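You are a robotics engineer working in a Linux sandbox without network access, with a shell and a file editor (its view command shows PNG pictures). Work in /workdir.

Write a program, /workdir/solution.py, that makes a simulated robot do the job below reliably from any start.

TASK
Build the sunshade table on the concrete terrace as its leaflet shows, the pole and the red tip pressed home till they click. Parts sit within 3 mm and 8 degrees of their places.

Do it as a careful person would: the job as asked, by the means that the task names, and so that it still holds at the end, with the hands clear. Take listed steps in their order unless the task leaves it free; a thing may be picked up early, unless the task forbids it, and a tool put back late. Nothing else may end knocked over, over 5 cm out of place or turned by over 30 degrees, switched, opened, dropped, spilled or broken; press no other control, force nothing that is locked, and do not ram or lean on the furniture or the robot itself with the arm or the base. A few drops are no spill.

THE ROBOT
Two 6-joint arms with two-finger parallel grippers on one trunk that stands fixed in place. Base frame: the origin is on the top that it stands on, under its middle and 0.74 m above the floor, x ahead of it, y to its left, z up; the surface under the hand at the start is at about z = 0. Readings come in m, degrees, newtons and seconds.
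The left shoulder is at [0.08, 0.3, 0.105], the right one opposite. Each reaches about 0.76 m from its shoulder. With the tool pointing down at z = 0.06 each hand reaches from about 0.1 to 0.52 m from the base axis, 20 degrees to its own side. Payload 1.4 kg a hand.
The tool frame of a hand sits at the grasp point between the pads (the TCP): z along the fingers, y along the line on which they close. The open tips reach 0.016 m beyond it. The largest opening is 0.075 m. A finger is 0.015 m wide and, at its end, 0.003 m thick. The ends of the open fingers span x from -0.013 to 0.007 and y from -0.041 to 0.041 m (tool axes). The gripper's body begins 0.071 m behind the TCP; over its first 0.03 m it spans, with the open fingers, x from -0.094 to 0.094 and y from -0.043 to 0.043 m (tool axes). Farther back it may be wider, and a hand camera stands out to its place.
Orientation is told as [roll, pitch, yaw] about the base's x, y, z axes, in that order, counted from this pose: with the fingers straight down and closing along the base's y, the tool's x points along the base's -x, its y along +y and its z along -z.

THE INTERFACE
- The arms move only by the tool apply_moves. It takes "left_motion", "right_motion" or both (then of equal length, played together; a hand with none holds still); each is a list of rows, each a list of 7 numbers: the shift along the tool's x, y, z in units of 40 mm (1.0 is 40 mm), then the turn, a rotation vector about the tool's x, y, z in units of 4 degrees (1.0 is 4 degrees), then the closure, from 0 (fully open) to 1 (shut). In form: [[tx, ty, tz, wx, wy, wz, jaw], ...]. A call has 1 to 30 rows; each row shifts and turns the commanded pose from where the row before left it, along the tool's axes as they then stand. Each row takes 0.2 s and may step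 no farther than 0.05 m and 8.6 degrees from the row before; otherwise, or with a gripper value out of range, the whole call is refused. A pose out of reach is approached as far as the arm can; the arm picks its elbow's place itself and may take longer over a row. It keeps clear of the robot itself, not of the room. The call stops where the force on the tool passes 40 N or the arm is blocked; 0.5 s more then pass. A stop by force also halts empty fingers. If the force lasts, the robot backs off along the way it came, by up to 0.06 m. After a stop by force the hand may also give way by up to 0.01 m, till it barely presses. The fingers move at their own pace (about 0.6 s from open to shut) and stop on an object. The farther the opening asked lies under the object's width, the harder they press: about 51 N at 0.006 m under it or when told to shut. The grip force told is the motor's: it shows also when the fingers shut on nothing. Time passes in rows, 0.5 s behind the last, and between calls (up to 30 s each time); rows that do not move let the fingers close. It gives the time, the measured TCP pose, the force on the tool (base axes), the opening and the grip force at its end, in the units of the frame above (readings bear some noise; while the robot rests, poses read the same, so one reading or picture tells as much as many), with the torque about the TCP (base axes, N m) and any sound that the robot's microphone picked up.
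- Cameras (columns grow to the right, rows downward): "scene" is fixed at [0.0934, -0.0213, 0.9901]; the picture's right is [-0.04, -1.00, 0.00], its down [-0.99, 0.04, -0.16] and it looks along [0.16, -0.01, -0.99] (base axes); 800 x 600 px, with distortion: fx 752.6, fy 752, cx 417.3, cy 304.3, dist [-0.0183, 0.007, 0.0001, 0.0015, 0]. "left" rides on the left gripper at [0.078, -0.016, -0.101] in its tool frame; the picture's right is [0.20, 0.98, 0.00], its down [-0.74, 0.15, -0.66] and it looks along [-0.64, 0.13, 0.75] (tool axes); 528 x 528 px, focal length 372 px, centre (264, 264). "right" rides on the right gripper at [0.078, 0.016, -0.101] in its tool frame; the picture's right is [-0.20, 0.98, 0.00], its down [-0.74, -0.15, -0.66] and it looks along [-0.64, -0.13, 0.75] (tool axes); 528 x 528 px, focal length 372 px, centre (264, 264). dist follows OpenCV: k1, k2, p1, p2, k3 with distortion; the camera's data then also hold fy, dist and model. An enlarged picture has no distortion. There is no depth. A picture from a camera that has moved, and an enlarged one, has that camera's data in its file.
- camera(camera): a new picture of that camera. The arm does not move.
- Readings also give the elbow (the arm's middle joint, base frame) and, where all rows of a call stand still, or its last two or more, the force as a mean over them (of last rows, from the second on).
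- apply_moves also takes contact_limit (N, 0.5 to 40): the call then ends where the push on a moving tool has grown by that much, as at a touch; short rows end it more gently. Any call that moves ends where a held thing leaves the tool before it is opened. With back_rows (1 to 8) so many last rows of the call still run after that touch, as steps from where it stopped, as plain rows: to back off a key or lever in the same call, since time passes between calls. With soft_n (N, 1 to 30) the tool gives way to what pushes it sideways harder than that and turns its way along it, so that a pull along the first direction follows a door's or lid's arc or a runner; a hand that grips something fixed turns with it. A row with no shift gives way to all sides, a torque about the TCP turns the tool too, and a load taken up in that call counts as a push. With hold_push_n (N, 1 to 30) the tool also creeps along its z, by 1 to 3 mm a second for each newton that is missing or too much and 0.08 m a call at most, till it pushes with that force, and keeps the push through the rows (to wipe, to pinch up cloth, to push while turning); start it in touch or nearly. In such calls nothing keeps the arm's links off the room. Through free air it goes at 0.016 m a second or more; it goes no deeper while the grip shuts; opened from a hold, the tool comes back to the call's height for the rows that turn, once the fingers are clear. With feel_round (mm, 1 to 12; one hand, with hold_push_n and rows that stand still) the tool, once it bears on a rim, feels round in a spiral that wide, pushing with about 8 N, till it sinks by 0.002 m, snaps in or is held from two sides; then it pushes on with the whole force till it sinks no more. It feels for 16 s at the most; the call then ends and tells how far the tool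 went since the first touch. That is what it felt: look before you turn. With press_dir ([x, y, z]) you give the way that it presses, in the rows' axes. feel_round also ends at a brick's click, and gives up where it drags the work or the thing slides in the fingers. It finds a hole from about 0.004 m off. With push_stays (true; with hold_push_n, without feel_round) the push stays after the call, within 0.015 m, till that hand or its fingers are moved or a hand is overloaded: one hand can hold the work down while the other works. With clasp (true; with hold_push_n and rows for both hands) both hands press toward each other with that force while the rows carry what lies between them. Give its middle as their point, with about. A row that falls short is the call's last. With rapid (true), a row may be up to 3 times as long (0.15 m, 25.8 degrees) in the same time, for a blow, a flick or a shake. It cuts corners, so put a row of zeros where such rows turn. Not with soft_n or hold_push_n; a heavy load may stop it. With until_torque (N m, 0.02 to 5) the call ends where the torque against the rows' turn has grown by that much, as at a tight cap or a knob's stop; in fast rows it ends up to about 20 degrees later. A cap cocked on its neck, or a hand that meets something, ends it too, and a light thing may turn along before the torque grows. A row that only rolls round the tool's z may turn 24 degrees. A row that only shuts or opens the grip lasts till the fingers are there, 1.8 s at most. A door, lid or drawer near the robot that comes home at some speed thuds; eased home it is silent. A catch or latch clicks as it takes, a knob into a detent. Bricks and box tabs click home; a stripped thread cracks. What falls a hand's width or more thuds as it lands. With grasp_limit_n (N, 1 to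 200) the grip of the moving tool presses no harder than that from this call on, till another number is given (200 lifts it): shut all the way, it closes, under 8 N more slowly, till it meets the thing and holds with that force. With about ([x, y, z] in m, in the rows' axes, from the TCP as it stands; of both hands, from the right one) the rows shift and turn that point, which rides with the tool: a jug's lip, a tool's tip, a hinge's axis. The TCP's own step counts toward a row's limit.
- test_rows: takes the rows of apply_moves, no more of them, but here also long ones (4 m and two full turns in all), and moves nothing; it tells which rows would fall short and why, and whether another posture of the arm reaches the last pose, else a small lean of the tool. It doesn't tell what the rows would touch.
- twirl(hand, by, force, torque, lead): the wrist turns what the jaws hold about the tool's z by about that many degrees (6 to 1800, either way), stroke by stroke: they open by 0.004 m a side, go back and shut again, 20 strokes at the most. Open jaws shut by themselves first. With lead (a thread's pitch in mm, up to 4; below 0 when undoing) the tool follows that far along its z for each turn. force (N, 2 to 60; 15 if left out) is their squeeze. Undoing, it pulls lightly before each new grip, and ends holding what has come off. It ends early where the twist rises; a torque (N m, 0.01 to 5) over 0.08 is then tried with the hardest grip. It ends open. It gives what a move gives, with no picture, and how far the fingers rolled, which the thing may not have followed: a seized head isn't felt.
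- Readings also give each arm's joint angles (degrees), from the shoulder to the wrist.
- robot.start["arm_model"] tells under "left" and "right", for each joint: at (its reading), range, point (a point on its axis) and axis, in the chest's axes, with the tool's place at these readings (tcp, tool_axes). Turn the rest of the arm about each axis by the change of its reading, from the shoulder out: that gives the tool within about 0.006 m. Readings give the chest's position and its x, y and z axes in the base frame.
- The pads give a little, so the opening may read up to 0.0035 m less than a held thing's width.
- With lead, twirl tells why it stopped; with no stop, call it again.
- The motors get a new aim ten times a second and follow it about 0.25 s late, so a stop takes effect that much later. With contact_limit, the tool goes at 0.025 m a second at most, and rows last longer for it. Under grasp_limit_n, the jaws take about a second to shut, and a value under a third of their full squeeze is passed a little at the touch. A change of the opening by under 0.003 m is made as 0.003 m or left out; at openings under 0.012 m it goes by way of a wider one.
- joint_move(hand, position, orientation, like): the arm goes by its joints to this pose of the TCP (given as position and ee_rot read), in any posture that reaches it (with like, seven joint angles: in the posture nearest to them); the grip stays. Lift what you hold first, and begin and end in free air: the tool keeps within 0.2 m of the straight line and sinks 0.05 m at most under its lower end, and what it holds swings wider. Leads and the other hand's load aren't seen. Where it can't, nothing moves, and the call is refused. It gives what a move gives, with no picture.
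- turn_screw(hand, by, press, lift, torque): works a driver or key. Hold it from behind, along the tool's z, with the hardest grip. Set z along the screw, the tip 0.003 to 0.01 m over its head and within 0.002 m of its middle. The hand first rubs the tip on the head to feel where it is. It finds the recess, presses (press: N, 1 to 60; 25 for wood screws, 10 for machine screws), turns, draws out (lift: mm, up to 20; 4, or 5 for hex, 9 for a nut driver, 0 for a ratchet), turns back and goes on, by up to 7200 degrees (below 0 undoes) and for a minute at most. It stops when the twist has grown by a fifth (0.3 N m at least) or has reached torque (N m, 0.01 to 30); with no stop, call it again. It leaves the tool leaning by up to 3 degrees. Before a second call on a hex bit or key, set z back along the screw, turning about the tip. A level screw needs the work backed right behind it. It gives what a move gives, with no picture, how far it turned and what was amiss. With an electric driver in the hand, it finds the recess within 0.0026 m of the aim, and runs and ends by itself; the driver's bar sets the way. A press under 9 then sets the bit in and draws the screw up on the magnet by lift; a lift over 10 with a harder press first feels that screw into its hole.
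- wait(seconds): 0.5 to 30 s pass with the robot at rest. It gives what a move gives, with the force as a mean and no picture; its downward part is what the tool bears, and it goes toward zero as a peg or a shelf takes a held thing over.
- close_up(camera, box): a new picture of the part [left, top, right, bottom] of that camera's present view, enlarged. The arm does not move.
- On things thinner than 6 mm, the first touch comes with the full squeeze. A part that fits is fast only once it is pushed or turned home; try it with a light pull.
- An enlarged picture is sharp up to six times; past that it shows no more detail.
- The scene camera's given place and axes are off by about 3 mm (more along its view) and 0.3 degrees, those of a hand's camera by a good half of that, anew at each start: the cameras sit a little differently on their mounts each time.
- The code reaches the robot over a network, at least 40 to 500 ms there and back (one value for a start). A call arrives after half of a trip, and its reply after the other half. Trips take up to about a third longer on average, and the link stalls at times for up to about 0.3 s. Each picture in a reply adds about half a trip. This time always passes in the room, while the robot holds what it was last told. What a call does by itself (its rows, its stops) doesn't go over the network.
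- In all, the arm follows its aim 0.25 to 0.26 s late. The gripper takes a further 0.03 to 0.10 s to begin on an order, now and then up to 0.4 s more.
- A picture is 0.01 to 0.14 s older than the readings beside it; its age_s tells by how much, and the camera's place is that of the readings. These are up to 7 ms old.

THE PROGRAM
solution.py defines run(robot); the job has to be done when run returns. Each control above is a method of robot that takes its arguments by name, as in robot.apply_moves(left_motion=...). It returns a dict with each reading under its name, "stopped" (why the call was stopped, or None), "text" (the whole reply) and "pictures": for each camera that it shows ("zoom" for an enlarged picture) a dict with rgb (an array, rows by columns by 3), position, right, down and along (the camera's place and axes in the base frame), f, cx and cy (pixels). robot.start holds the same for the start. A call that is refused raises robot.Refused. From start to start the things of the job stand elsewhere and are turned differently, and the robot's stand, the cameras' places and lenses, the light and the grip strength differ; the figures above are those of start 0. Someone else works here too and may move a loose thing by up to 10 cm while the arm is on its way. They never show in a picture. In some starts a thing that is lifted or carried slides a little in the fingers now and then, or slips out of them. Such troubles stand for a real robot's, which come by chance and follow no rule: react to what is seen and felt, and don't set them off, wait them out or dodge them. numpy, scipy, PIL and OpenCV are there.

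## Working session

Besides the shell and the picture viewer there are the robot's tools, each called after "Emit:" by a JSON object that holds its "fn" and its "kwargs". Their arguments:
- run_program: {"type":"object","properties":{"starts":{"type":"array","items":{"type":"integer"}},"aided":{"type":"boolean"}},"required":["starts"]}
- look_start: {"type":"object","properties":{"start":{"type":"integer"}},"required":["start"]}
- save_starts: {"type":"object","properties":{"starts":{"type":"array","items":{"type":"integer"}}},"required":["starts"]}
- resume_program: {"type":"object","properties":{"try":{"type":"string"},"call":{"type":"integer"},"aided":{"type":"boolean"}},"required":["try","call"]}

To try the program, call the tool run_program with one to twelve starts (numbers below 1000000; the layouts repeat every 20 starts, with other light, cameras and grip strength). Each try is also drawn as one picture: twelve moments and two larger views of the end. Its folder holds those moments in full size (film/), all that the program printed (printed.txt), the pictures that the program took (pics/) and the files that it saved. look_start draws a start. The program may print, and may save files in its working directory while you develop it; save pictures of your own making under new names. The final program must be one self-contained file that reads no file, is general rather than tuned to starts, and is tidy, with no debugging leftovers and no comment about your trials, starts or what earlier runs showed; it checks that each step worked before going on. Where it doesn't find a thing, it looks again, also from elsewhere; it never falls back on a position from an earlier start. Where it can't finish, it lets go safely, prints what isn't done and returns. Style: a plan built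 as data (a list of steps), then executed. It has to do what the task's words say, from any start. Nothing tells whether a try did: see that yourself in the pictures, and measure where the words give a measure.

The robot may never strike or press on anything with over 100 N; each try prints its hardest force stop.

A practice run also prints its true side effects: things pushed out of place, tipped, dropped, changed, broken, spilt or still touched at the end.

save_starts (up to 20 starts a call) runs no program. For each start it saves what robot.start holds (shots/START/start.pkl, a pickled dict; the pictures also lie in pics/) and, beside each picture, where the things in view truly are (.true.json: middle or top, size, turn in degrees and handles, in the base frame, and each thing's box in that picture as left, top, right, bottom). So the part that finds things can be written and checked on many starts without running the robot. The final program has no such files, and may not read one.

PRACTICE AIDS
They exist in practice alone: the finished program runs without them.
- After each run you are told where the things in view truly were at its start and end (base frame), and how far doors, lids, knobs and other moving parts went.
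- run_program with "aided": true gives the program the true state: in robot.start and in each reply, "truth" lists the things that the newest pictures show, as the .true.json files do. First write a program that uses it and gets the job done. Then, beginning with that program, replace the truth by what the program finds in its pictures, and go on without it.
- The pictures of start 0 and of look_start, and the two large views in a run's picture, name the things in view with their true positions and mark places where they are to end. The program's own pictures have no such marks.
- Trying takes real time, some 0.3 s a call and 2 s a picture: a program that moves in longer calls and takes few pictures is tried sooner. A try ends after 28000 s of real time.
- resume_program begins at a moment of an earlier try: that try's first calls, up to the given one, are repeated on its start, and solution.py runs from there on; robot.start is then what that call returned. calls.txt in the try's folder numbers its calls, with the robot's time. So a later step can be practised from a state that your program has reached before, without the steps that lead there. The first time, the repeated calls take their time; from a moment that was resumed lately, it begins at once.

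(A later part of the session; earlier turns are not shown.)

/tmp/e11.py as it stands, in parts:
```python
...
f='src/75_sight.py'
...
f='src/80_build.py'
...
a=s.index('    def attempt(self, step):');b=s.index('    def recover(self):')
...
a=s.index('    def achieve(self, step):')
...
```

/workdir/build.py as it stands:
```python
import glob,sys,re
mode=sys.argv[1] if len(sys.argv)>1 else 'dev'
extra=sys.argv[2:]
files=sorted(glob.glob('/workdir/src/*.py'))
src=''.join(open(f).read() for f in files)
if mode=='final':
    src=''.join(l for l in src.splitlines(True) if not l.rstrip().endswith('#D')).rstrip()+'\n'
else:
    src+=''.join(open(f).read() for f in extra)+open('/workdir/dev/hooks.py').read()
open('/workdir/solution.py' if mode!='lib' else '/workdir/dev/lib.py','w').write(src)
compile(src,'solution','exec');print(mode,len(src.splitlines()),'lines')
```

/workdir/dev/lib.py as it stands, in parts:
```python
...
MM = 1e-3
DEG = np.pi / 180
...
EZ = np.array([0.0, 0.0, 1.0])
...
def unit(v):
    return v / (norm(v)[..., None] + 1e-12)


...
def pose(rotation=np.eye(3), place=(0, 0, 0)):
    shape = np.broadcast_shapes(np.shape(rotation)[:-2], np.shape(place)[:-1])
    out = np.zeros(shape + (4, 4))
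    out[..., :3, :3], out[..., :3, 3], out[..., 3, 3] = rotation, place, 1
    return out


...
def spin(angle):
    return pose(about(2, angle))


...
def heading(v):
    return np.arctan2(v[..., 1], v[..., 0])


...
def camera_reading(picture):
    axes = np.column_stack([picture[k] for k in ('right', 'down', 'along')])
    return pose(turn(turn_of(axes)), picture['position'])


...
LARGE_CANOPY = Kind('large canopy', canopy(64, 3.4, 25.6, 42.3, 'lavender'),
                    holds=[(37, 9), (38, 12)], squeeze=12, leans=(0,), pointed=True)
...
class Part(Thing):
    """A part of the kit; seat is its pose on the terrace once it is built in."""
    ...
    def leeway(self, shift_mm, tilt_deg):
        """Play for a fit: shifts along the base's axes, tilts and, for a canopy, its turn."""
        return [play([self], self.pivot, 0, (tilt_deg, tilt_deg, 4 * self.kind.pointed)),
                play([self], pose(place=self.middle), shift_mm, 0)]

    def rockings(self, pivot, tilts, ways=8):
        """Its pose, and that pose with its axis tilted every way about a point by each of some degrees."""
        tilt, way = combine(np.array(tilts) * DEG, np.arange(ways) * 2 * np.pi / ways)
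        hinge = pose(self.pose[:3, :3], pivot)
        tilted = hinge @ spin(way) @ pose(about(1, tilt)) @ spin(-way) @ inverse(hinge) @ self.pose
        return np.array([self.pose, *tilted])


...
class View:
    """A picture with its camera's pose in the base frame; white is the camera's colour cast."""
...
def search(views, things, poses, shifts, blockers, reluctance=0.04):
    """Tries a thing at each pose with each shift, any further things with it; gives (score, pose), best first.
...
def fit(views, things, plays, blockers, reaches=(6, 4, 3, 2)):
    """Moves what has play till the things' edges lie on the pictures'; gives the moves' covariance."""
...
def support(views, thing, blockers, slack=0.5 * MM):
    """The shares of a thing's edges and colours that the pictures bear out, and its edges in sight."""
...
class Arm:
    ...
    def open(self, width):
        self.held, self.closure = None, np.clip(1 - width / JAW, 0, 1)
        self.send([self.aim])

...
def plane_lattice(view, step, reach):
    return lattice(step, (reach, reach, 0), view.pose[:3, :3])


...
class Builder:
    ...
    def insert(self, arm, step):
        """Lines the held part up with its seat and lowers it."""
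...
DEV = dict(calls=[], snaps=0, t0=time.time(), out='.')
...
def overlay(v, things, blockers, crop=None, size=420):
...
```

Emit:
{"fn": "run_program", "kwargs": {"starts": [82,83,84,85,86,87,88,89,90,91,92,93]}}

```text
start 82: the program ran to its end; ended at 1262 s after 775 calls; force stops 0; side effects: none; picture: runs/033_start82/film.png
truly, at the start (base frame, m): toy stool middle [0.173, 0.139, 0.025], turned 156.0 degrees; toy stool middle [0.191, -0.015, 0.025], turned -18.0 degrees; short paper sleeve middle [0.316, 0.285, 0.015], turned 176.0 degrees; round table top middle [0.33, 0.12, 0.015], turned -90.0 degrees; long paper sleeve middle [0.156, 0.214, 0.025], turned -46.0 degrees; large canopy middle [0.33, -0.197, 0.027], turned -90.0 degrees; small canopy middle [0.349, -0.323, 0.02], turned 0.0 degrees; bamboo pole middle [0.335, 0.212, 0.084], turned 90.0 degrees; sunshade tip middle [0.154, -0.078, 0.007], turned 142.0 degrees; sunshade table leaflet middle [0.544, 0.089, 0.133], turned -91.0 degrees; concrete terrace middle [0.28, -0.03, 0.015], turned -90.0 degrees; sunshade work board middle [0.29, -0.03, 0.012], turned -90.0 degrees; tower staircase middle [0.225, -0.55, 0.035], turned -90.0 degrees; water chute middle [0.388, -0.617, 0.048], turned -90.0 degrees; wooden parts holder middle [0.36, -0.625, 0.044], turned -90.0 degrees; beaded lane line middle [0.325, -0.625, 0.023], turned -90.0 degrees
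truly, at the end (base frame, m): toy stool middle [0.28, -0.079, 0.029], turned 106.0 degrees; toy stool middle [0.28, 0.017, 0.029], turned -7.0 degrees; short paper sleeve middle [0.279, -0.031, 0.039], turned 121.0 degrees; round table top middle [0.28, -0.031, 0.058], turned -110.0 degrees; large canopy middle [0.281, -0.032, 0.109], turned -50.0 degrees; small canopy middle [0.28, -0.029, 0.132], turned 70.0 degrees; sunshade tip middle [0.28, -0.03, 0.158], turned -62.0 degrees
The sunshade table is built.

start 83: the program ran to its end; ended at 1517 s after 834 calls; force stops 0; side effects: none; picture: runs/033_start83/film.png
truly, at the start (base frame, m): toy stool middle [0.188, 0.102, 0.013], turned 86.0 degrees; toy stool middle [0.226, -0.162, 0.025], turned -101.0 degrees; short paper sleeve middle [0.34, 0.264, 0.021], turned -101.0 degrees; round table top middle [0.38, 0.17, 0.015], turned -90.0 degrees; long paper sleeve middle [0.326, 0.187, 0.031], turned 100.0 degrees; large canopy middle [0.38, -0.147, 0.027], turned -90.0 degrees; small canopy middle [0.231, -0.277, 0.018], turned -127.0 degrees; bamboo pole middle [0.385, 0.262, 0.084], turned 90.0 degrees; sunshade tip middle [0.231, 0.142, 0.013], turned 108.0 degrees; tower staircase middle [0.275, -0.5, 0.035], turned -90.0 degrees; water chute middle [0.438, -0.567, 0.048], turned -90.0 degrees; wooden parts holder middle [0.41, -0.575, 0.044], turned -90.0 degrees; beaded lane line middle [0.375, -0.575, 0.023], turned -90.0 degrees; sunshade work board middle [0.34, 0.02, 0.012], turned -90.0 degrees; concrete terrace middle [0.33, 0.02, 0.015], turned -90.0 degrees; slide tower middle [0.275, -0.58, 0.041], turned -90.0 degrees
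truly, at the end (base frame, m): toy stool middle [0.33, -0.029, 0.029], turned -79.0 degrees; toy stool middle [0.329, 0.067, 0.029], turned -60.0 degrees; large canopy middle [0.33, 0.018, 0.109], turned -50.0 degrees; small canopy middle [0.33, 0.019, 0.132], turned -8.0 degrees; sunshade tip middle [0.329, 0.02, 0.158], turned -49.0 degrees; tower staircase middle [0.275, -0.5, 0.035], turned -90.0 degrees; slide tower middle [0.275, -0.58, 0.041], turned -90.0 degrees; water chute middle [0.438, -0.567, 0.048], turned -90.0 degrees; beaded lane line middle [0.375, -0.575, 0.023], turned -90.0 degrees; wooden parts holder middle [0.41, -0.575, 0.044], turned -90.0 degrees
The sunshade table is built.

start 84: the program ran to its end; ended at 1376 s after 849 calls; force stops 0; side effects: none; picture: runs/033_start84/film.png
truly, at the start (base frame, m): toy stool middle [0.225, -0.227, 0.025], turned -17.0 degrees; toy stool middle [0.372, -0.315, 0.025], turned -78.0 degrees; short paper sleeve middle [0.231, -0.1, 0.021], turned 56.0 degrees; round table top middle [0.38, 0.12, 0.015], turned -90.0 degrees; long paper sleeve middle [0.339, 0.216, 0.031], turned 65.0 degrees; large canopy middle [0.38, -0.197, 0.027], turned -90.0 degrees; small canopy middle [0.231, -0.329, 0.018], turned 83.0 degrees; bamboo pole middle [0.385, 0.212, 0.084], turned 90.0 degrees; sunshade tip middle [0.343, 0.309, 0.007], turned -107.0 degrees; concrete terrace middle [0.33, -0.03, 0.015], turned -90.0 degrees; tower staircase middle [0.275, -0.55, 0.035], turned -90.0 degrees; sunshade work board middle [0.34, -0.03, 0.012], turned -90.0 degrees; water chute middle [0.438, -0.617, 0.048], turned -90.0 degrees; wooden parts holder middle [0.41, -0.625, 0.044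], turned -90.0 degrees; beaded lane line middle [0.375, -0.625, 0.023], turned -90.0 degrees; sunshade table leaflet middle [0.583, -0.002, 0.133], turned -92.0 degrees
truly, at the end (base frame, m): toy stool middle [0.329, 0.018, 0.029], turned -47.0 degrees; toy stool middle [0.33, -0.078, 0.029], turned 41.0 degrees; short paper sleeve middle [0.33, -0.03, 0.039], turned 73.0 degrees; large canopy middle [0.331, -0.031, 0.109], turned -50.0 degrees; small canopy middle [0.329, -0.03, 0.132], turned -170.0 degrees; sunshade tip middle [0.33, -0.03, 0.158], turned 17.0 degrees; tower staircase middle [0.275, -0.55, 0.035], turned -90.0 degrees; slide tower middle [0.275, -0.63, 0.041], turned -90.0 degrees; beaded lane line middle [0.375, -0.625, 0.023], turned -90.0 degrees; striped lifebuoy middle [0.225, -0.695, 0.007], turned -90.0 degrees; wooden parts holder middle [0.41, -0.625, 0.044], turned -90.0 degrees; water chute middle [0.438, -0.617, 0.048], turned -90.0 degrees
stool into the left well: the stool is no longer where it was
The sunshade table is built.

start 85: the program ran to its end; ended at 2046 s after 1120 calls; force stops 0; side effects: none; picture: runs/033_start85/film.png
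truly, at the start (base frame, m): toy stool middle [0.185, -0.221, 0.013], turned 77.0 degrees; toy stool middle [0.222, -0.31, 0.013], turned 0.0 degrees; short paper sleeve middle [0.231, 0.118, 0.021], turned -158.0 degrees; round table top middle [0.38, 0.17, 0.015], turned -90.0 degrees; long paper sleeve middle [0.212, 0.073, 0.025], turned 123.0 degrees; large canopy middle [0.38, -0.147, 0.027], turned -90.0 degrees; small canopy middle [0.295, -0.236, 0.02], turned -90.0 degrees; bamboo pole middle [0.38, 0.26, 0.084], turned 90.0 degrees; sunshade tip middle [0.237, -0.041, 0.013], turned 146.0 degrees; tower staircase middle [0.275, -0.5, 0.035], turned -90.0 degrees; water chute middle [0.438, -0.567, 0.048], turned -90.0 degrees; wooden parts holder middle [0.41, -0.575, 0.044], turned -90.0 degrees; beaded lane line middle [0.375, -0.575, 0.023], turned -90.0 degrees; sunshade work board middle [0.34, 0.02, 0.012], turned -90.0 degrees; concrete terrace middle [0.33, 0.02, 0.015], turned -90.0 degrees; sunshade table leaflet middle [0.591, 0.049, 0.133], turned -85.0 degrees
truly, at the end (base frame, m): toy stool middle [0.33, 0.068, 0.029], turned 148.0 degrees; short paper sleeve middle [0.33, 0.02, 0.039], turned -174.0 degrees; round table top middle [0.33, 0.02, 0.058], turned -107.0 degrees; long paper sleeve middle [0.33, 0.021, 0.087], turned 104.0 degrees; large canopy middle [0.331, 0.019, 0.109], turned -50.0 degrees; small canopy middle [0.331, 0.02, 0.132], turned -51.0 degrees; bamboo pole middle [0.33, 0.02, 0.084], turned 89.0 degrees; sunshade tip middle [0.33, 0.02, 0.158], turned -161.0 degrees; tower staircase middle [0.275, -0.5, 0.035], turned -90.0 degrees; slide tower middle [0.275, -0.58, 0.041], turned -90.0 degrees; beaded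 lane line middle [0.375, -0.575, 0.023], turned -90.0 degrees; striped lifebuoy middle [0.225, -0.645, 0.007], turned -90.0 degrees; wooden parts holder middle [0.41, -0.575, 0.044], turned -90.0 degrees; water chute middle [0.438, -0.567, 0.048], turned -90.0 degrees
small canopy onto the pole: the small canopy is no longer where it was
red tip onto the pole: the red tip is not seen at its seat
red tip onto the pole: the right arm was stopped: stopped in row 4 (right hand): the held thing left the tool; the commanded pose is now the measured one
red tip onto the pole: the red tip has not found its way in
red tip onto the pole: the red tip has not found its way in
The sunshade table is built.

start 86: the program ran to its end; ended at 1333 s after 782 calls; force stops 0; side effects: none; picture: runs/033_start86/film.png
truly, at the start (base frame, m): toy stool middle [0.144, -0.211, 0.025], turned 110.0 degrees; toy stool middle [0.133, -0.058, 0.025], turned 87.0 degrees; short paper sleeve middle [0.229, 0.295, 0.021], turned 46.0 degrees; round table top middle [0.28, 0.17, 0.015], turned -90.0 degrees; long paper sleeve middle [0.111, 0.052, 0.025], turned 21.0 degrees; large canopy middle [0.28, -0.147, 0.027], turned -90.0 degrees; small canopy middle [0.225, -0.277, 0.02], turned 161.0 degrees; bamboo pole middle [0.285, 0.262, 0.084], turned 90.0 degrees; sunshade tip middle [0.37, 0.287, 0.007], turned 107.0 degrees; sunshade table leaflet middle [0.514, 0.062, 0.133], turned -91.0 degrees; water chute middle [0.338, -0.567, 0.048], turned -90.0 degrees; wooden parts holder middle [0.31, -0.575, 0.044], turned -90.0 degrees; beaded lane line middle [0.275, -0.575, 0.023], turned -90.0 degrees; tower staircase middle [0.175, -0.5, 0.035], turned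 -90.0 degrees; sunshade work board middle [0.24, 0.02, 0.012], turned -90.0 degrees; concrete terrace middle [0.23, 0.02, 0.015], turned -90.0 degrees
truly, at the end (base frame, m): toy stool middle [0.23, -0.027, 0.029], turned 80.0 degrees; toy stool middle [0.23, 0.068, 0.029], turned 96.0 degrees; long paper sleeve middle [0.229, 0.021, 0.087], turned 48.0 degrees; large canopy middle [0.229, 0.018, 0.109], turned -89.0 degrees; small canopy middle [0.228, 0.021, 0.132], turned 149.0 degrees; sunshade tip middle [0.23, 0.021, 0.158], turned 16.0 degrees; sunshade work board middle [0.24, 0.02, 0.012], turned -90.0 degrees; concrete terrace middle [0.23, 0.02, 0.015], turned -90.0 degrees; slide tower middle [0.175, -0.58, 0.041], turned -90.0 degrees; tower staircase middle [0.175, -0.5, 0.035], turned -90.0 degrees
The sunshade table is built.

start 87: the program ran to its end; ended at 1496 s after 818 calls; force stops 0; side effects: none; picture: runs/033_start87/film.png
truly, at the start (base frame, m): toy stool middle [0.18, -0.114, 0.025], turned -70.0 degrees; toy stool middle [0.134, -0.162, 0.025], turned 13.0 degrees; short paper sleeve middle [0.207, 0.316, 0.021], turned -126.0 degrees; round table top middle [0.28, 0.17, 0.015], turned -90.0 degrees; long paper sleeve middle [0.216, 0.198, 0.031], turned -36.0 degrees; large canopy middle [0.28, -0.147, 0.027], turned -90.0 degrees; small canopy middle [0.278, -0.274, 0.02], turned 20.0 degrees; bamboo pole middle [0.285, 0.262, 0.084], turned 90.0 degrees; sunshade tip middle [0.145, 0.087, 0.013], turned 17.0 degrees; water chute middle [0.338, -0.567, 0.048], turned -90.0 degrees; wooden parts holder middle [0.31, -0.575, 0.044], turned -90.0 degrees; sunshade table leaflet middle [0.484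, -0.001, 0.133], turned -90.0 degrees; beaded lane line middle [0.275, -0.575, 0.023], turned -90.0 degrees; tower staircase middle [0.175, -0.5, 0.035], turned -90.0 degrees; sunshade work board middle [0.24, 0.02, 0.012], turned -90.0 degrees; concrete terrace middle [0.23, 0.02, 0.015], turned -90.0 degrees
truly, at the end (base frame, m): toy stool middle [0.229, 0.067, 0.029], turned -21.0 degrees; toy stool middle [0.229, -0.029, 0.029], turned -18.0 degrees; round table top middle [0.23, 0.019, 0.058], turned -119.0 degrees; large canopy middle [0.231, 0.018, 0.109], turned -50.0 degrees; small canopy middle [0.23, 0.021, 0.132], turned 109.0 degrees; sunshade tip middle [0.23, 0.019, 0.158], turned 68.0 degrees; tower staircase middle [0.175, -0.5, 0.035], turned -90.0 degrees; beaded lane line middle [0.275, -0.575, 0.023], turned -90.0 degrees; wooden parts holder middle [0.31, -0.575, 0.044], turned -90.0 degrees; water chute middle [0.338, -0.567, 0.048], turned -90.0 degrees
The sunshade table is built.

start 88: the program ran to its end; ended at 1412 s after 854 calls; force stops 0; side effects: none; picture: runs/033_start88/film.png
truly, at the start (base frame, m): toy stool middle [0.228, 0.012, 0.025], turned 164.0 degrees; toy stool middle [0.265, -0.12, 0.025], turned -90.0 degrees; short paper sleeve middle [0.208, 0.353, 0.015], turned -154.0 degrees; round table top middle [0.38, 0.22, 0.015], turned -90.0 degrees; long paper sleeve middle [0.45, 0.36, 0.031], turned -60.0 degrees; large canopy middle [0.38, -0.097, 0.027], turned -90.0 degrees; small canopy middle [0.328, -0.212, 0.02], turned -169.0 degrees; bamboo pole middle [0.385, 0.312, 0.084], turned 90.0 degrees; sunshade tip middle [0.307, 0.266, 0.013], turned 47.0 degrees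; water chute middle [0.438, -0.517, 0.048], turned -90.0 degrees; wooden parts holder middle [0.41, -0.525, 0.044], turned -90.0 degrees; beaded lane line middle [0.375, -0.525, 0.023], turned -90.0 degrees; sunshade work board middle [0.34, 0.07, 0.012], turned -90.0 degrees; concrete terrace middle [0.33, 0.07, 0.015], turned -90.0 degrees; sunshade table leaflet middle [0.593, 0.098, 0.133], turned -92.0 degrees
truly, at the end (base frame, m): toy stool middle [0.329, 0.119, 0.029], turned -165.0 degrees; toy stool middle [0.329, 0.023, 0.029], turned -70.0 degrees; large canopy middle [0.329, 0.068, 0.109], turned -90.0 degrees; small canopy middle [0.328, 0.07, 0.132], turned -130.0 degrees; sunshade tip middle [0.329, 0.07, 0.158], turned 123.0 degrees; wooden parts holder middle [0.41, -0.525, 0.044], turned -90.0 degrees; concrete terrace middle [0.329, 0.07, 0.015], turned -90.0 degrees; sunshade work board middle [0.34, 0.07, 0.012], turned -90.0 degrees
The sunshade table is built.

start 89: the program ran to its end; ended at 1562 s after 886 calls; force stops 0; side effects: none; picture: runs/033_start89/film.png
truly, at the start (base frame, m): toy stool middle [0.249, -0.298, 0.025], turned -146.0 degrees; toy stool middle [0.191, -0.227, 0.013], turned -78.0 degrees; short paper sleeve middle [0.282, 0.252, 0.021], turned 75.0 degrees; round table top middle [0.38, 0.12, 0.015], turned -90.0 degrees; long paper sleeve middle [0.439, 0.22, 0.031], turned 12.0 degrees; large canopy middle [0.363, -0.178, 0.027], turned 89.0 degrees; small canopy middle [0.328, -0.324, 0.02], turned 159.0 degrees; bamboo pole middle [0.385, 0.212, 0.084], turned 90.0 degrees; sunshade tip middle [0.243, 0.022, 0.013], turned 126.0 degrees; concrete terrace middle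 [0.33, -0.03, 0.015], turned -90.0 degrees; tower staircase middle [0.275, -0.55, 0.035], turned -90.0 degrees; sunshade work board middle [0.34, -0.03, 0.012], turned -90.0 degrees; sunshade table leaflet middle [0.592, -0.039, 0.133], turned -90.0 degrees; water chute middle [0.438, -0.617, 0.048], turned -90.0 degrees; wooden parts holder middle [0.41, -0.625, 0.044], turned -90.0 degrees; beaded lane line middle [0.375, -0.625, 0.023], turned -90.0 degrees
truly, at the end (base frame, m): toy stool middle [0.33, 0.018, 0.029], turned -39.0 degrees; toy stool middle [0.33, -0.078, 0.029], turned 77.0 degrees; round table top middle [0.33, -0.03, 0.058], turned -118.0 degrees; long paper sleeve middle [0.33, -0.031, 0.087], turned -27.0 degrees; large canopy middle [0.33, -0.029, 0.109], turned 111.0 degrees; small canopy middle [0.329, -0.031, 0.132], turned -171.0 degrees; bamboo pole middle [0.33, -0.03, 0.084], turned 30.0 degrees; sunshade tip middle [0.33, -0.031, 0.158], turned 141.0 degrees; tower staircase middle [0.275, -0.55, 0.035], turned -90.0 degrees; water chute middle [0.438, -0.617, 0.048], turned -90.0 degrees; beaded lane line middle [0.375, -0.625, 0.023], turned -90.0 degrees; wooden parts holder middle [0.41, -0.625, 0.044], turned -90.0 degrees
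stool into the left well: the stool is no longer where it was
The sunshade table is built.

start 90: the program ran to its end; ended at 1380 s after 926 calls; force stops 0; side effects: none; picture: runs/033_start90/film.png
truly, at the start (base frame, m): toy stool middle [0.247, -0.13, 0.025], turned -108.0 degrees; toy stool middle [0.595, -0.262, 0.025], turned 160.0 degrees; short paper sleeve middle [0.248, 0.211, 0.015], turned 132.0 degrees; round table top middle [0.29, 0.035, 0.015], turned -45.0 degrees; long paper sleeve middle [0.144, 0.01, 0.031], turned -9.0 degrees; large canopy middle [0.514, -0.189, 0.027], turned -45.0 degrees; small canopy middle [0.511, -0.385, 0.018], turned -12.0 degrees; bamboo pole middle [0.228, 0.104, 0.084], turned 135.0 degrees; sunshade tip middle [0.313, -0.183, 0.013], turned 53.0 degrees; concrete terrace middle [0.361, -0.106, 0.015], turned -45.0 degrees; sunshade work board middle [0.368, -0.099, 0.012], turned -45.0 degrees; sunshade table leaflet middle [0.552, 0.069, 0.133], turned -43.0 degrees; tower staircase middle [0.689, -0.513, 0.035], turned -45.0 degrees
truly, at the end (base frame, m): toy stool middle [0.327, -0.072, 0.029], turned -133.0 degrees; short paper sleeve middle [0.362, -0.105, 0.039], turned 90.0 degrees; round table top middle [0.361, -0.105, 0.058], turned -55.0 degrees; large canopy middle [0.363, -0.107, 0.109], turned -45.0 degrees; small canopy middle [0.362, -0.104, 0.132], turned 75.0 degrees; sunshade tip middle [0.361, -0.106, 0.158], turned -75.0 degrees; concrete terrace middle [0.361, -0.106, 0.015], turned -45.0 degrees; sunshade work board middle [0.368, -0.099, 0.012], turned -45.0 degrees; sunshade table leaflet middle [0.552, 0.069, 0.133], turned -43.0 degrees
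The sunshade table is built.

start 91: the program ran to its end; ended at 1376 s after 862 calls; force stops 0; side effects: none; picture: runs/033_start91/film.png
truly, at the start (base frame, m): toy stool middle [0.373, -0.262, 0.025], turned -80.0 degrees; toy stool middle [0.183, 0.056, 0.013], turned 65.0 degrees; short paper sleeve middle [0.252, 0.273, 0.021], turned 135.0 degrees; round table top middle [0.38, 0.17, 0.015], turned -90.0 degrees; long paper sleeve middle [0.277, -0.092, 0.031], turned -154.0 degrees; large canopy middle [0.412, -0.151, 0.027], turned 171.0 degrees; small canopy middle [0.208, -0.174, 0.018], turned -102.0 degrees; bamboo pole middle [0.383, 0.257, 0.084], turned 92.0 degrees; sunshade tip middle [0.373, 0.303, 0.013], turned -112.0 degrees; tower staircase middle [0.275, -0.5, 0.035], turned -90.0 degrees; water chute middle [0.438, -0.567, 0.048], turned -90.0 degrees; wooden parts holder middle [0.41, -0.575, 0.044], turned -90.0 degrees; beaded lane line middle [0.375, -0.575, 0.023], turned -90.0 degrees; sunshade work board middle [0.34, 0.02, 0.012], turned -90.0 degrees; concrete terrace middle [0.33, 0.02, 0.015], turned -90.0 degrees; slide tower middle [0.275, -0.58, 0.041], turned -90.0 degrees
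truly, at the end (base frame, m): toy stool middle [0.33, 0.068, 0.029], turned -40.0 degrees; toy stool middle [0.33, -0.029, 0.029], turned 161.0 degrees; short paper sleeve middle [0.33, 0.02, 0.039], turned 116.0 degrees; round table top middle [0.33, 0.019, 0.058], turned -118.0 degrees; long paper sleeve middle [0.33, 0.019, 0.087], turned -145.0 degrees; large canopy middle [0.328, 0.019, 0.109], turned -170.0 degrees; small canopy middle [0.33, 0.019, 0.132], turned -50.0 degrees; sunshade tip middle [0.33, 0.02, 0.158], turned 28.0 degrees; beaded lane line middle [0.375, -0.575, 0.023], turned -90.0 degrees; slide tower middle [0.275, -0.58, 0.041], turned -90.0 degrees; water chute middle [0.438, -0.567, 0.048], turned -90.0 degrees; wooden parts holder middle [0.41, -0.575, 0.044], turned -90.0 degrees; tower staircase middle [0.275, -0.5, 0.035], turned -90.0 degrees
The sunshade table is built.

start 92: the program ran to its end; ended at 1265 s after 877 calls; force stops 0; side effects: none; picture: runs/033_start92/film.png
truly, at the start (base frame, m): toy stool middle [0.287, -0.267, 0.025], turned -113.0 degrees; toy stool middle [0.23, 0.061, 0.025], turned 121.0 degrees; short paper sleeve middle [0.421, 0.24, 0.007], turned 179.0 degrees; round table top middle [0.38, 0.07, 0.015], turned -90.0 degrees; long paper sleeve middle [0.335, 0.215, 0.031], turned -47.0 degrees; large canopy middle [0.417, -0.287, 0.027], turned 171.0 degrees; small canopy middle [0.286, -0.375, 0.02], turned -23.0 degrees; bamboo pole middle [0.385, 0.162, 0.084], turned 90.0 degrees; sunshade tip middle [0.25, 0.141, 0.013], turned 146.0 degrees; concrete terrace middle [0.33, -0.08, 0.015], turned -90.0 degrees; sunshade work board middle [0.34, -0.08, 0.012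], turned -90.0 degrees; sunshade table leaflet middle [0.606, -0.062, 0.133], turned -91.0 degrees; tower staircase middle [0.275, -0.6, 0.035], turned -90.0 degrees; water chute middle [0.438, -0.667, 0.048], turned -90.0 degrees; wooden parts holder middle [0.41, -0.675, 0.044], turned -90.0 degrees; beaded lane line middle [0.375, -0.675, 0.023], turned -90.0 degrees
truly, at the end (base frame, m): toy stool middle [0.33, -0.032, 0.029], turned -73.0 degrees; toy stool middle [0.33, -0.128, 0.029], turned 101.0 degrees; short paper sleeve middle [0.331, -0.08, 0.039], turned 117.0 degrees; round table top middle [0.33, -0.08, 0.058], turned -100.0 degrees; long paper sleeve middle [0.33, -0.08, 0.087], turned -81.0 degrees; large canopy middle [0.329, -0.08, 0.109], turned -170.0 degrees; small canopy middle [0.331, -0.079, 0.132], turned 31.0 degrees; bamboo pole middle [0.33, -0.08, 0.084], turned 20.0 degrees; sunshade tip middle [0.33, -0.08, 0.158], turned 128.0 degrees; tower staircase middle [0.275, -0.6, 0.035], turned -90.0 degrees; slide tower middle [0.275, -0.68, 0.041], turned -90.0 degrees; beaded lane line middle [0.375, -0.675, 0.023], turned -90.0 degrees; wooden parts holder middle [0.41, -0.675, 0.044], turned -90.0 degrees; striped lifebuoy middle [0.225, -0.745, 0.007], turned -90.0 degrees; water chute middle [0.438, -0.667, 0.048], turned -90.0 degrees; concrete terrace middle [0.33, -0.08, 0.015], turned -90.0 degrees
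pole into the terrace: the right arm was stopped: out of reach
large canopy onto the pole: the large canopy is not seen in the fingers
large canopy onto the pole: the large canopy is not seen in the fingers
large canopy onto the pole: the large canopy is not seen in the fingers
The sunshade table is built.

start 93: the program ran to its end; ended at 1186 s after 728 calls; force stops 0; side effects: none; picture: runs/033_start93/film.png
truly, at the start (base frame, m): toy stool middle [0.315, 0.025, 0.025], turned -2.0 degrees; toy stool middle [0.234, -0.032, 0.025], turned -88.0 degrees; short paper sleeve middle [0.45, 0.146, 0.021], turned -100.0 degrees; round table top middle [0.38, 0.07, 0.015], turned -90.0 degrees; long paper sleeve middle [0.253, 0.201, 0.031], turned -31.0 degrees; large canopy middle [0.414, -0.232, 0.027], turned -1.0 degrees; small canopy middle [0.347, -0.366, 0.02], turned -78.0 degrees; bamboo pole middle [0.385, 0.162, 0.084], turned 90.0 degrees; sunshade tip middle [0.367, 0.254, 0.007], turned 79.0 degrees; sunshade table leaflet middle [0.595, -0.166, 0.133], turned -91.0 degrees; concrete terrace middle [0.33, -0.08, 0.015], turned -90.0 degrees; sunshade work board middle [0.34, -0.08, 0.012], turned -90.0 degrees; tower staircase middle [0.275, -0.6, 0.035], turned -90.0 degrees; water chute middle [0.438, -0.667, 0.048], turned -90.0 degrees; wooden parts holder middle [0.41, -0.675, 0.044], turned -90.0 degrees; beaded lane line middle [0.375, -0.675, 0.023], turned -90.0 degrees
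truly, at the end (base frame, m): toy stool middle [0.33, -0.128, 0.029], turned 38.0 degrees; toy stool middle [0.33, -0.032, 0.029], turned -58.0 degrees; round table top middle [0.33, -0.08, 0.058], turned -110.0 degrees; large canopy middle [0.332, -0.079, 0.109], turned 30.0 degrees; small canopy middle [0.331, -0.08, 0.132], turned -9.0 degrees; sunshade tip middle [0.33, -0.08, 0.158], turned 60.0 degrees; tower staircase middle [0.275, -0.6, 0.035], turned -90.0 degrees; slide tower middle [0.275, -0.68, 0.041], turned -90.0 degrees; water chute middle [0.438, -0.667, 0.048], turned -90.0 degrees; beaded lane line middle [0.375, -0.675, 0.023], turned -90.0 degrees; wooden parts holder middle [0.41, -0.675, 0.044], turned -90.0 degrees; striped lifebuoy middle [0.225, -0.745, 0.007], turned -90.0 degrees
The sunshade table is built.
```

```bash
cd /workdir && cp solution.py dev/final_b.py && ls runs/033_start92 && wc -l runs/033_start92/calls.txt && ls runs/033_start92/pics | wc -l && sed -n 1,5p runs/033_start92/calls.txt | cut -c1-250; cat /tmp/snap.txt
```

```text
calls.txt
film
film.png
pics
printed.txt
solution.py
877 runs/033_start92/calls.txt
406
1 1.9 s apply_moves
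2 3.3 s apply_moves
3 3.4 s camera
4 15.5 s apply_moves
5 18.8 s apply_moves
stool into the right well: no free way for the right arm
pole into the terrace: let go on purpose
short sleeve onto the pole: let go on purpose
short sleeve onto the pole: the short blue sleeve is no longer where it was
short sleeve onto the pole: the short blue sleeve is no longer where it was
short sleeve onto the pole: the short blue sleeve is no longer where it was
short sleeve onto the pole: the short blue sleeve is no longer where it was
short sleeve onto the pole: the short blue sleeve is no longer where it was
short sleeve onto the pole: the short blue sleeve is no longer where it was
short sleeve onto the pole: the short blue sleeve is no longer where it was
Not done: short sleeve onto the pole; table top onto the pole; long sleeve onto the pole; large canopy onto the pole; small canopy onto the pole; red tip onto the pole
runs/032_start2 563
long sleeve onto the pole: let go on purpose
large canopy onto the pole: let go on purpose
large canopy onto the pole: the large canopy is nowhere to be seen
large canopy onto the pole: the large canopy is nowhere to be seen
large canopy onto the pole: the large canopy is nowhere to be seen
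large canopy onto the pole: the large canopy is nowhere to be seen
large canopy onto the pole: the large canopy is nowhere to be seen
large canopy onto the pole: the large canopy is nowhere to be seen
large canopy onto the pole: the large canopy is nowhere to be seen
Not done: large canopy onto the pole; small canopy onto the pole; red tip onto the pole
runs/032_start3 1001
stool into the right well: let go on purpose
pole into the terrace: let go on purpose
pole into the terrace: the fingers did not close on the bamboo pole
pole into the terrace: the fingers did not close on the bamboo pole
pole into the terrace: the fingers did not close on the bamboo pole
pole into the terrace: the fingers did not close on the bamboo pole
pole into the terrace: the fingers did not close on the bamboo pole
pole into the terrace: the fingers did not close on the bamboo pole
pole into the terrace: the fingers did not close on the bamboo pole
Not done: pole into the terrace; short sleeve onto the pole; table top onto the pole; long sleeve onto the pole; large canopy onto the pole; small canopy onto the pole; red tip onto the pole
runs/032_start6 412
stool into the right well: the stool has not found its way in
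short sleeve onto the pole: let go on purpose
large canopy onto the pole: let go on purpose
large canopy onto the pole: the large canopy is nowhere to be seen
large canopy onto the pole: the large canopy is nowhere to be seen
large canopy onto the pole: the large canopy is nowhere to be seen
large canopy onto the pole: the large canopy is nowhere to be seen
large canopy onto the pole: the large canopy is nowhere to be seen
large canopy onto the pole: the large canopy is nowhere to be seen
large canopy onto the pole: the large canopy is nowhere to be seen
Not done: large canopy onto the pole; small canopy onto the pole; red tip onto the pole
runs/032_start17 1261
stool into the right well: the stool is no longer where it was
stool into the right well: let go on purpose
short sleeve onto the pole: let go on purpose
table top onto the pole: let go on purpose
large canopy onto the pole: let go on purpose
large canopy onto the pole: the large canopy is nowhere to be seen
red tip onto the pole: let go on purpose
The sunshade table is built.
runs/032_start10 1267
stool into the right well: let go on purpose
pole into the terrace: let go on purpose
pole into the terrace: the bamboo pole is nowhere to be seen
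pole into the terrace: the bamboo pole is nowhere to be seen
pole into the terrace: the bamboo pole is nowhere to be seen
pole into the terrace: the bamboo pole is nowhere to be seen
pole into the terrace: the bamboo pole is nowhere to be seen
pole into the terrace: the bamboo pole is nowhere to be seen
pole into the terrace: the bamboo pole is nowhere to be seen
Not done: pole into the terrace; short sleeve onto the pole; table top onto the pole; long sleeve onto the pole; large canopy onto the pole; small canopy onto the pole; red tip onto the pole
runs/032_start0 752
```

View /workdir/runs/033_start92/film.png

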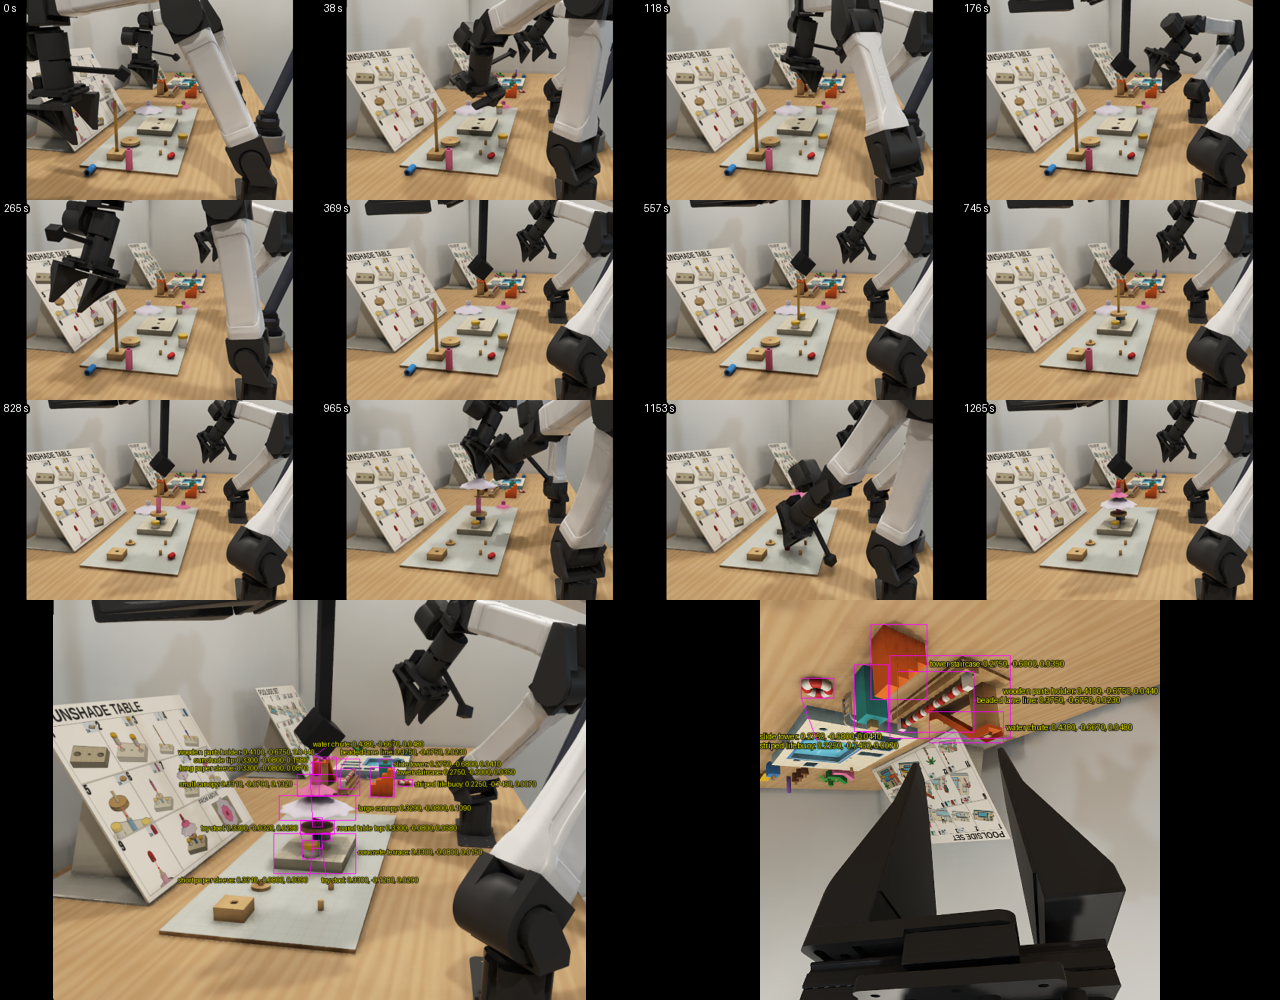

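```bash
cd /workdir && awk '$2>828 && $2<985 && $4!="apply_moves"' runs/033_start92/calls.txt | tr '\n' ';'; echo; ls runs/033_start92/pics | grep png | tr '\n' ' ' | cut -c1-6000 | fold -w 2000 | tail -2; cat dev/sheet.py
```

```text
540 828.2 s close_up;543 834.0 s close_up;559 850.3 s close_up;560 850.5 s close_up;564 858.6 s close_up;572 868.0 s close_up;576 876.1 s close_up;582 884.4 s close_up;583 884.6 s close_up;589 894.9 s close_up;590 895.0 s close_up;610 916.8 s camera;611 917.0 s close_up;614 922.9 s close_up;628 936.8 s close_up;631 942.3 s close_up;632 942.5 s close_up;635 951.2 s close_up;636 951.3 s close_up;638 958.7 s close_up;663 978.9 s close_up;
000_left.png 000_right.png 000_scene.png 003_scene.png 007_scene.png 008_zoom.png 012_left.png 015_left.png 016_left.png 020_left.png 021_left.png 025_left.png 026_left.png 030_left.png 034_left.png 039_left.png 040_left.png 042_left.png 043_left.png 046_left.png 048_left.png 051_left.png 052_left.png 055_zoom.png 057_right.png 058_right.png 061_right.png 062_right.png 066_right.png 067_right.png 070_right.png 074_right.png 075_right.png 079_right.png 080_right.png 082_right.png 083_right.png 086_right.png 087_right.png 091_right.png 092_right.png 095_zoom.png 096_scene.png 097_zoom.png 098_zoom.png 099_zoom.png 100_zoom.png 101_zoom.png 102_zoom.png 103_zoom.png 104_zoom.png 106_zoom.png 107_zoom.png 108_zoom.png 109_zoom.png 110_zoom.png 112_zoom.png 113_zoom.png 114_zoom.png 115_zoom.png 116_zoom.png 117_scene.png 118_zoom.png 119_zoom.png 120_zoom.png 121_scene.png 122_zoom.png 123_zoom.png 124_zoom.png 125_zoom.png 129_left.png 134_right.png 135_right.png 136_zoom.png 140_zoom.png 141_zoom.png 153_zoom.png 156_zoom.png 157_zoom.png 161_zoom.png 162_zoom.png 189_zoom.png 190_zoom.png 206_zoom.png 209_scene.png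 210_zoom.png 213_zoom.png 214_zoom.png 229_zoom.png 230_zoom.png 233_zoom.png 235_zoom.png 236_zoom.png 260_zoom.png 261_zoom.png 278_zoom.png 281_scene.png 282_zoom.png 285_zoom.png 301_zoom.png 305_zoom.png 312_zoom.png 319_zoom.png 320_zoom.png 322_zoom.png 323_zoom.png 335_zoom.png 336_zoom.png 354_scene.png 355_zoom.png 359_zoom.png 360_zoom.png 373_zoom.png 374_zoom.png 379_zoom.png 381_zoom.png 382_zoom.png 403_zoom.png 446_zoom.png 449_scene.png 450_zoom.png 453_zoom.png 466_zoom.png 469_zoom.png 470_zoom.png 472_zoom.png 473_zoom.png 487_zoom.png 488_zoom.png 509_zoom.png 510_zoom.png 514_scene.png 515_zoom.png 518_zoom.png 532_zoom.png 535_zoom.png 537_zoom.png 538_zoom.png 548_zoom.png 575_zoom.png 576_zoom.png 580_scene.png 581_zoom.png 584_zoom.png 600_zoom.png 601_zoom.png 605_zoom.png 613_zoom.png 618_zoom.png 624_zoom.png 625_zoom.png 631_z
oom.png 632_zoom.png 652_scene.png 653_zoom.png 656_zoom.png 670_zoom.png 673_zoom.png 674_zoom.png 677_zoom.png 678_zoom.png 680_zoom.png 706_zoom.png 723_zoom.png 724_zoom.png 727_zoom.png 728_scene.png 729_zoom.png 732_zoom.png 733_zoom.png 744_zoom.png 745_zoom.png 748_zoom.png 750_zoom.png 751_zoom.png 773_zoom.png 774_zoom.png 786_zoom.png 787_zoom.png 790_zoom.png 791_zoom.png 793_scene.png 794_zoom.png 798_zoom.png 799_zoom.png 817_zoom.png 818_zoom.png 820_zoom.png 844_scene.png 845_zoom.png 849_zoom.png 850_zoom.png 862_zoom.png 863_zoom.png 868_zoom.png 869_zoom.png 871_zoom.png 901_zoom.png 902_zoom.png 919_zoom.png 920_zoom.png 922_zoom.png 923_zoom.png 
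"""sheet.py cols size glob... -> view/a.png"""
import sys,glob,cv2,os;sys.path.insert(0,'/workdir/dev')
from show import *
n,size=int(sys.argv[1]),int(sys.argv[2]);ims=[]
for g in sys.argv[3:]:
    for f in sorted(glob.glob(g)):
        im=cv2.imread(f);h=im.shape[0]
        parts=[im[:,i:i+h] for i in range(0,im.shape[1],h)] if im.shape[1]%h==0 else [im]
        ims+=[label(cv2.resize(p,(size*p.shape[1]//h,size),interpolation=cv2.INTER_AREA),os.path.basename(f)[:-4]) for p in parts]
cv2.imwrite('/workdir/view/a.png',grid(ims,n))
```

```bash
cd /workdir && P=runs/033_start92/pics; python3 dev/sheet.py 4 330 $P/584_zoom.png $P/601_zoom.png $P/605_zoom.png $P/613_zoom.png $P/618_zoom.png $P/625_zoom.png $P/632_zoom.png $P/656_zoom.png $P/670_zoom.png $P/674_zoom.png $P/678_zoom.png $P/680_zoom.png
```

```text
(no output)
```

View /workdir/view/a.png

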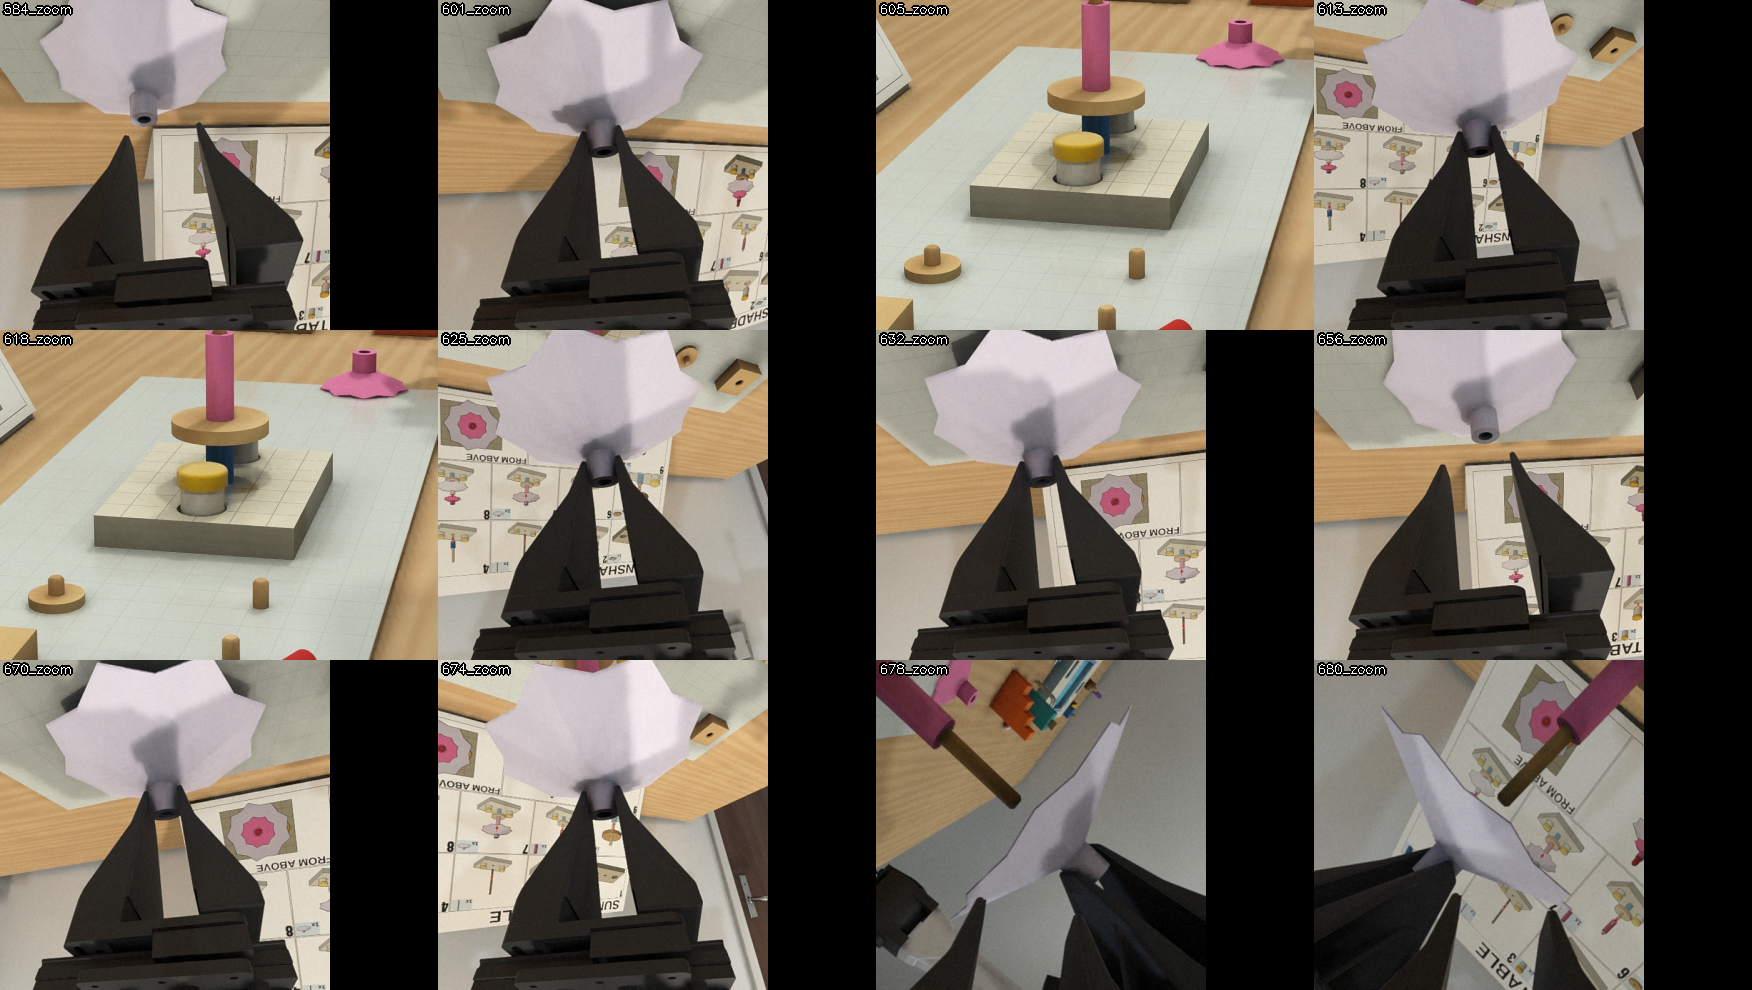

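```bash
cd /workdir && python3 build.py lib >/dev/null; cat runs/033_start92/pics/601_zoom.json | head -c 900; echo; cat > dev/t47.py <<'EOF'
import sys,json;sys.path.insert(0,'dev')
from lib import *
import lib
DEV['out']='view'
P=sys.argv[1]+'/pics/'
def load(n):
    j=json.load(open(P+n+'.json'));j['rgb']=cv2.imread(P+n+'.png')[...,::-1].copy()
    return View(j,camera_reading(j))
part=Part(LARGE_CANOPY);ims=[]
for n in sys.argv[2:]:
    n,u,v,d=n.split(',');view=load(n+'_zoom')
    ray=unit(view.pose[:3,:3]@np.r_[np.array([float(u),float(v)])-view.centre,view.focal])
    best=None
    for dist in np.arange(-12,13,4)*MM+float(d):
        top=view.eye+ray*dist
        part.pose=pose(place=top-42.3*MM*EZ)
        fr=np.array([f@spin(a*DEG) for f in part.rockings(top,(4,8)) for a in range(0,40,4)])
        s=search([view],[part],fr,plane_lattice(view,1*MM,3*MM),[])[0]
        if best is None or s[0]>best[0]: best=s
    part.pose=best[1]
    fit([view],[part],part.leeway(4,3),[part],(8,6,4,3,2))
    print(n,'%.2f'%best[0],part.pose[:3,3]/MM,'tilt',part.pose[:2,2]/DEG,'turn %.1f'%(heading(part.pose[:,0])/DEG%40),'cam yaw %.1f'%(heading(view.pose[:,0])/DEG),support([view],part,[part]))
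    ims.append(overlay(view,[part],[part]))
cv2.imwrite('view/a.png',np.hstack(ims))
EOF
python3 dev/t47.py runs/033_start92 584,230,190,0.165 601,264,241,0.13 670,263,245,0.13
```

```text
{"position": [0.3089, -0.3343, 0.1129], "right": [-0.2943, 0.9381, 0.1829], "down": [0.4546, -0.031, 0.8902], "along": [0.8407, 0.3451, -0.4173], "f": 371.5, "cx": 264.0, "cy": 264.0, "age_s": 0.038}
584 0.74 [ 409.7 -286.9   -5.2] tilt [ 5.8 -1.1] turn 9.7 cam yaw 95.1 (np.float64(0.9456566749159513), np.float64(0.9167467504739761), 191)
601 0.65 [ 412.6 -286.2    9. ] tilt [ 6.6 -1.7] turn 9.8 cam yaw 107.4 (np.float64(0.887725849240656), np.float64(0.8215677942452806), 206)
670 0.60 [ 378.  -263.5   10.4] tilt [ 5.4 -0.3] turn 25.4 cam yaw 74.2 (np.float64(0.8611273352325902), np.float64(0.8595573051591937), 210)
```

```bash
cd /workdir && P=runs/033_start92/pics; python3 dev/sheet.py 6 220 $P/096_scene.png $P/09[789]_zoom.png $P/10[0-9]_zoom.png $P/11[0-9]_*.png $P/12[0-5]_*.png $P/580_scene.png $P/581_zoom.png
```

```text
(no output)
```

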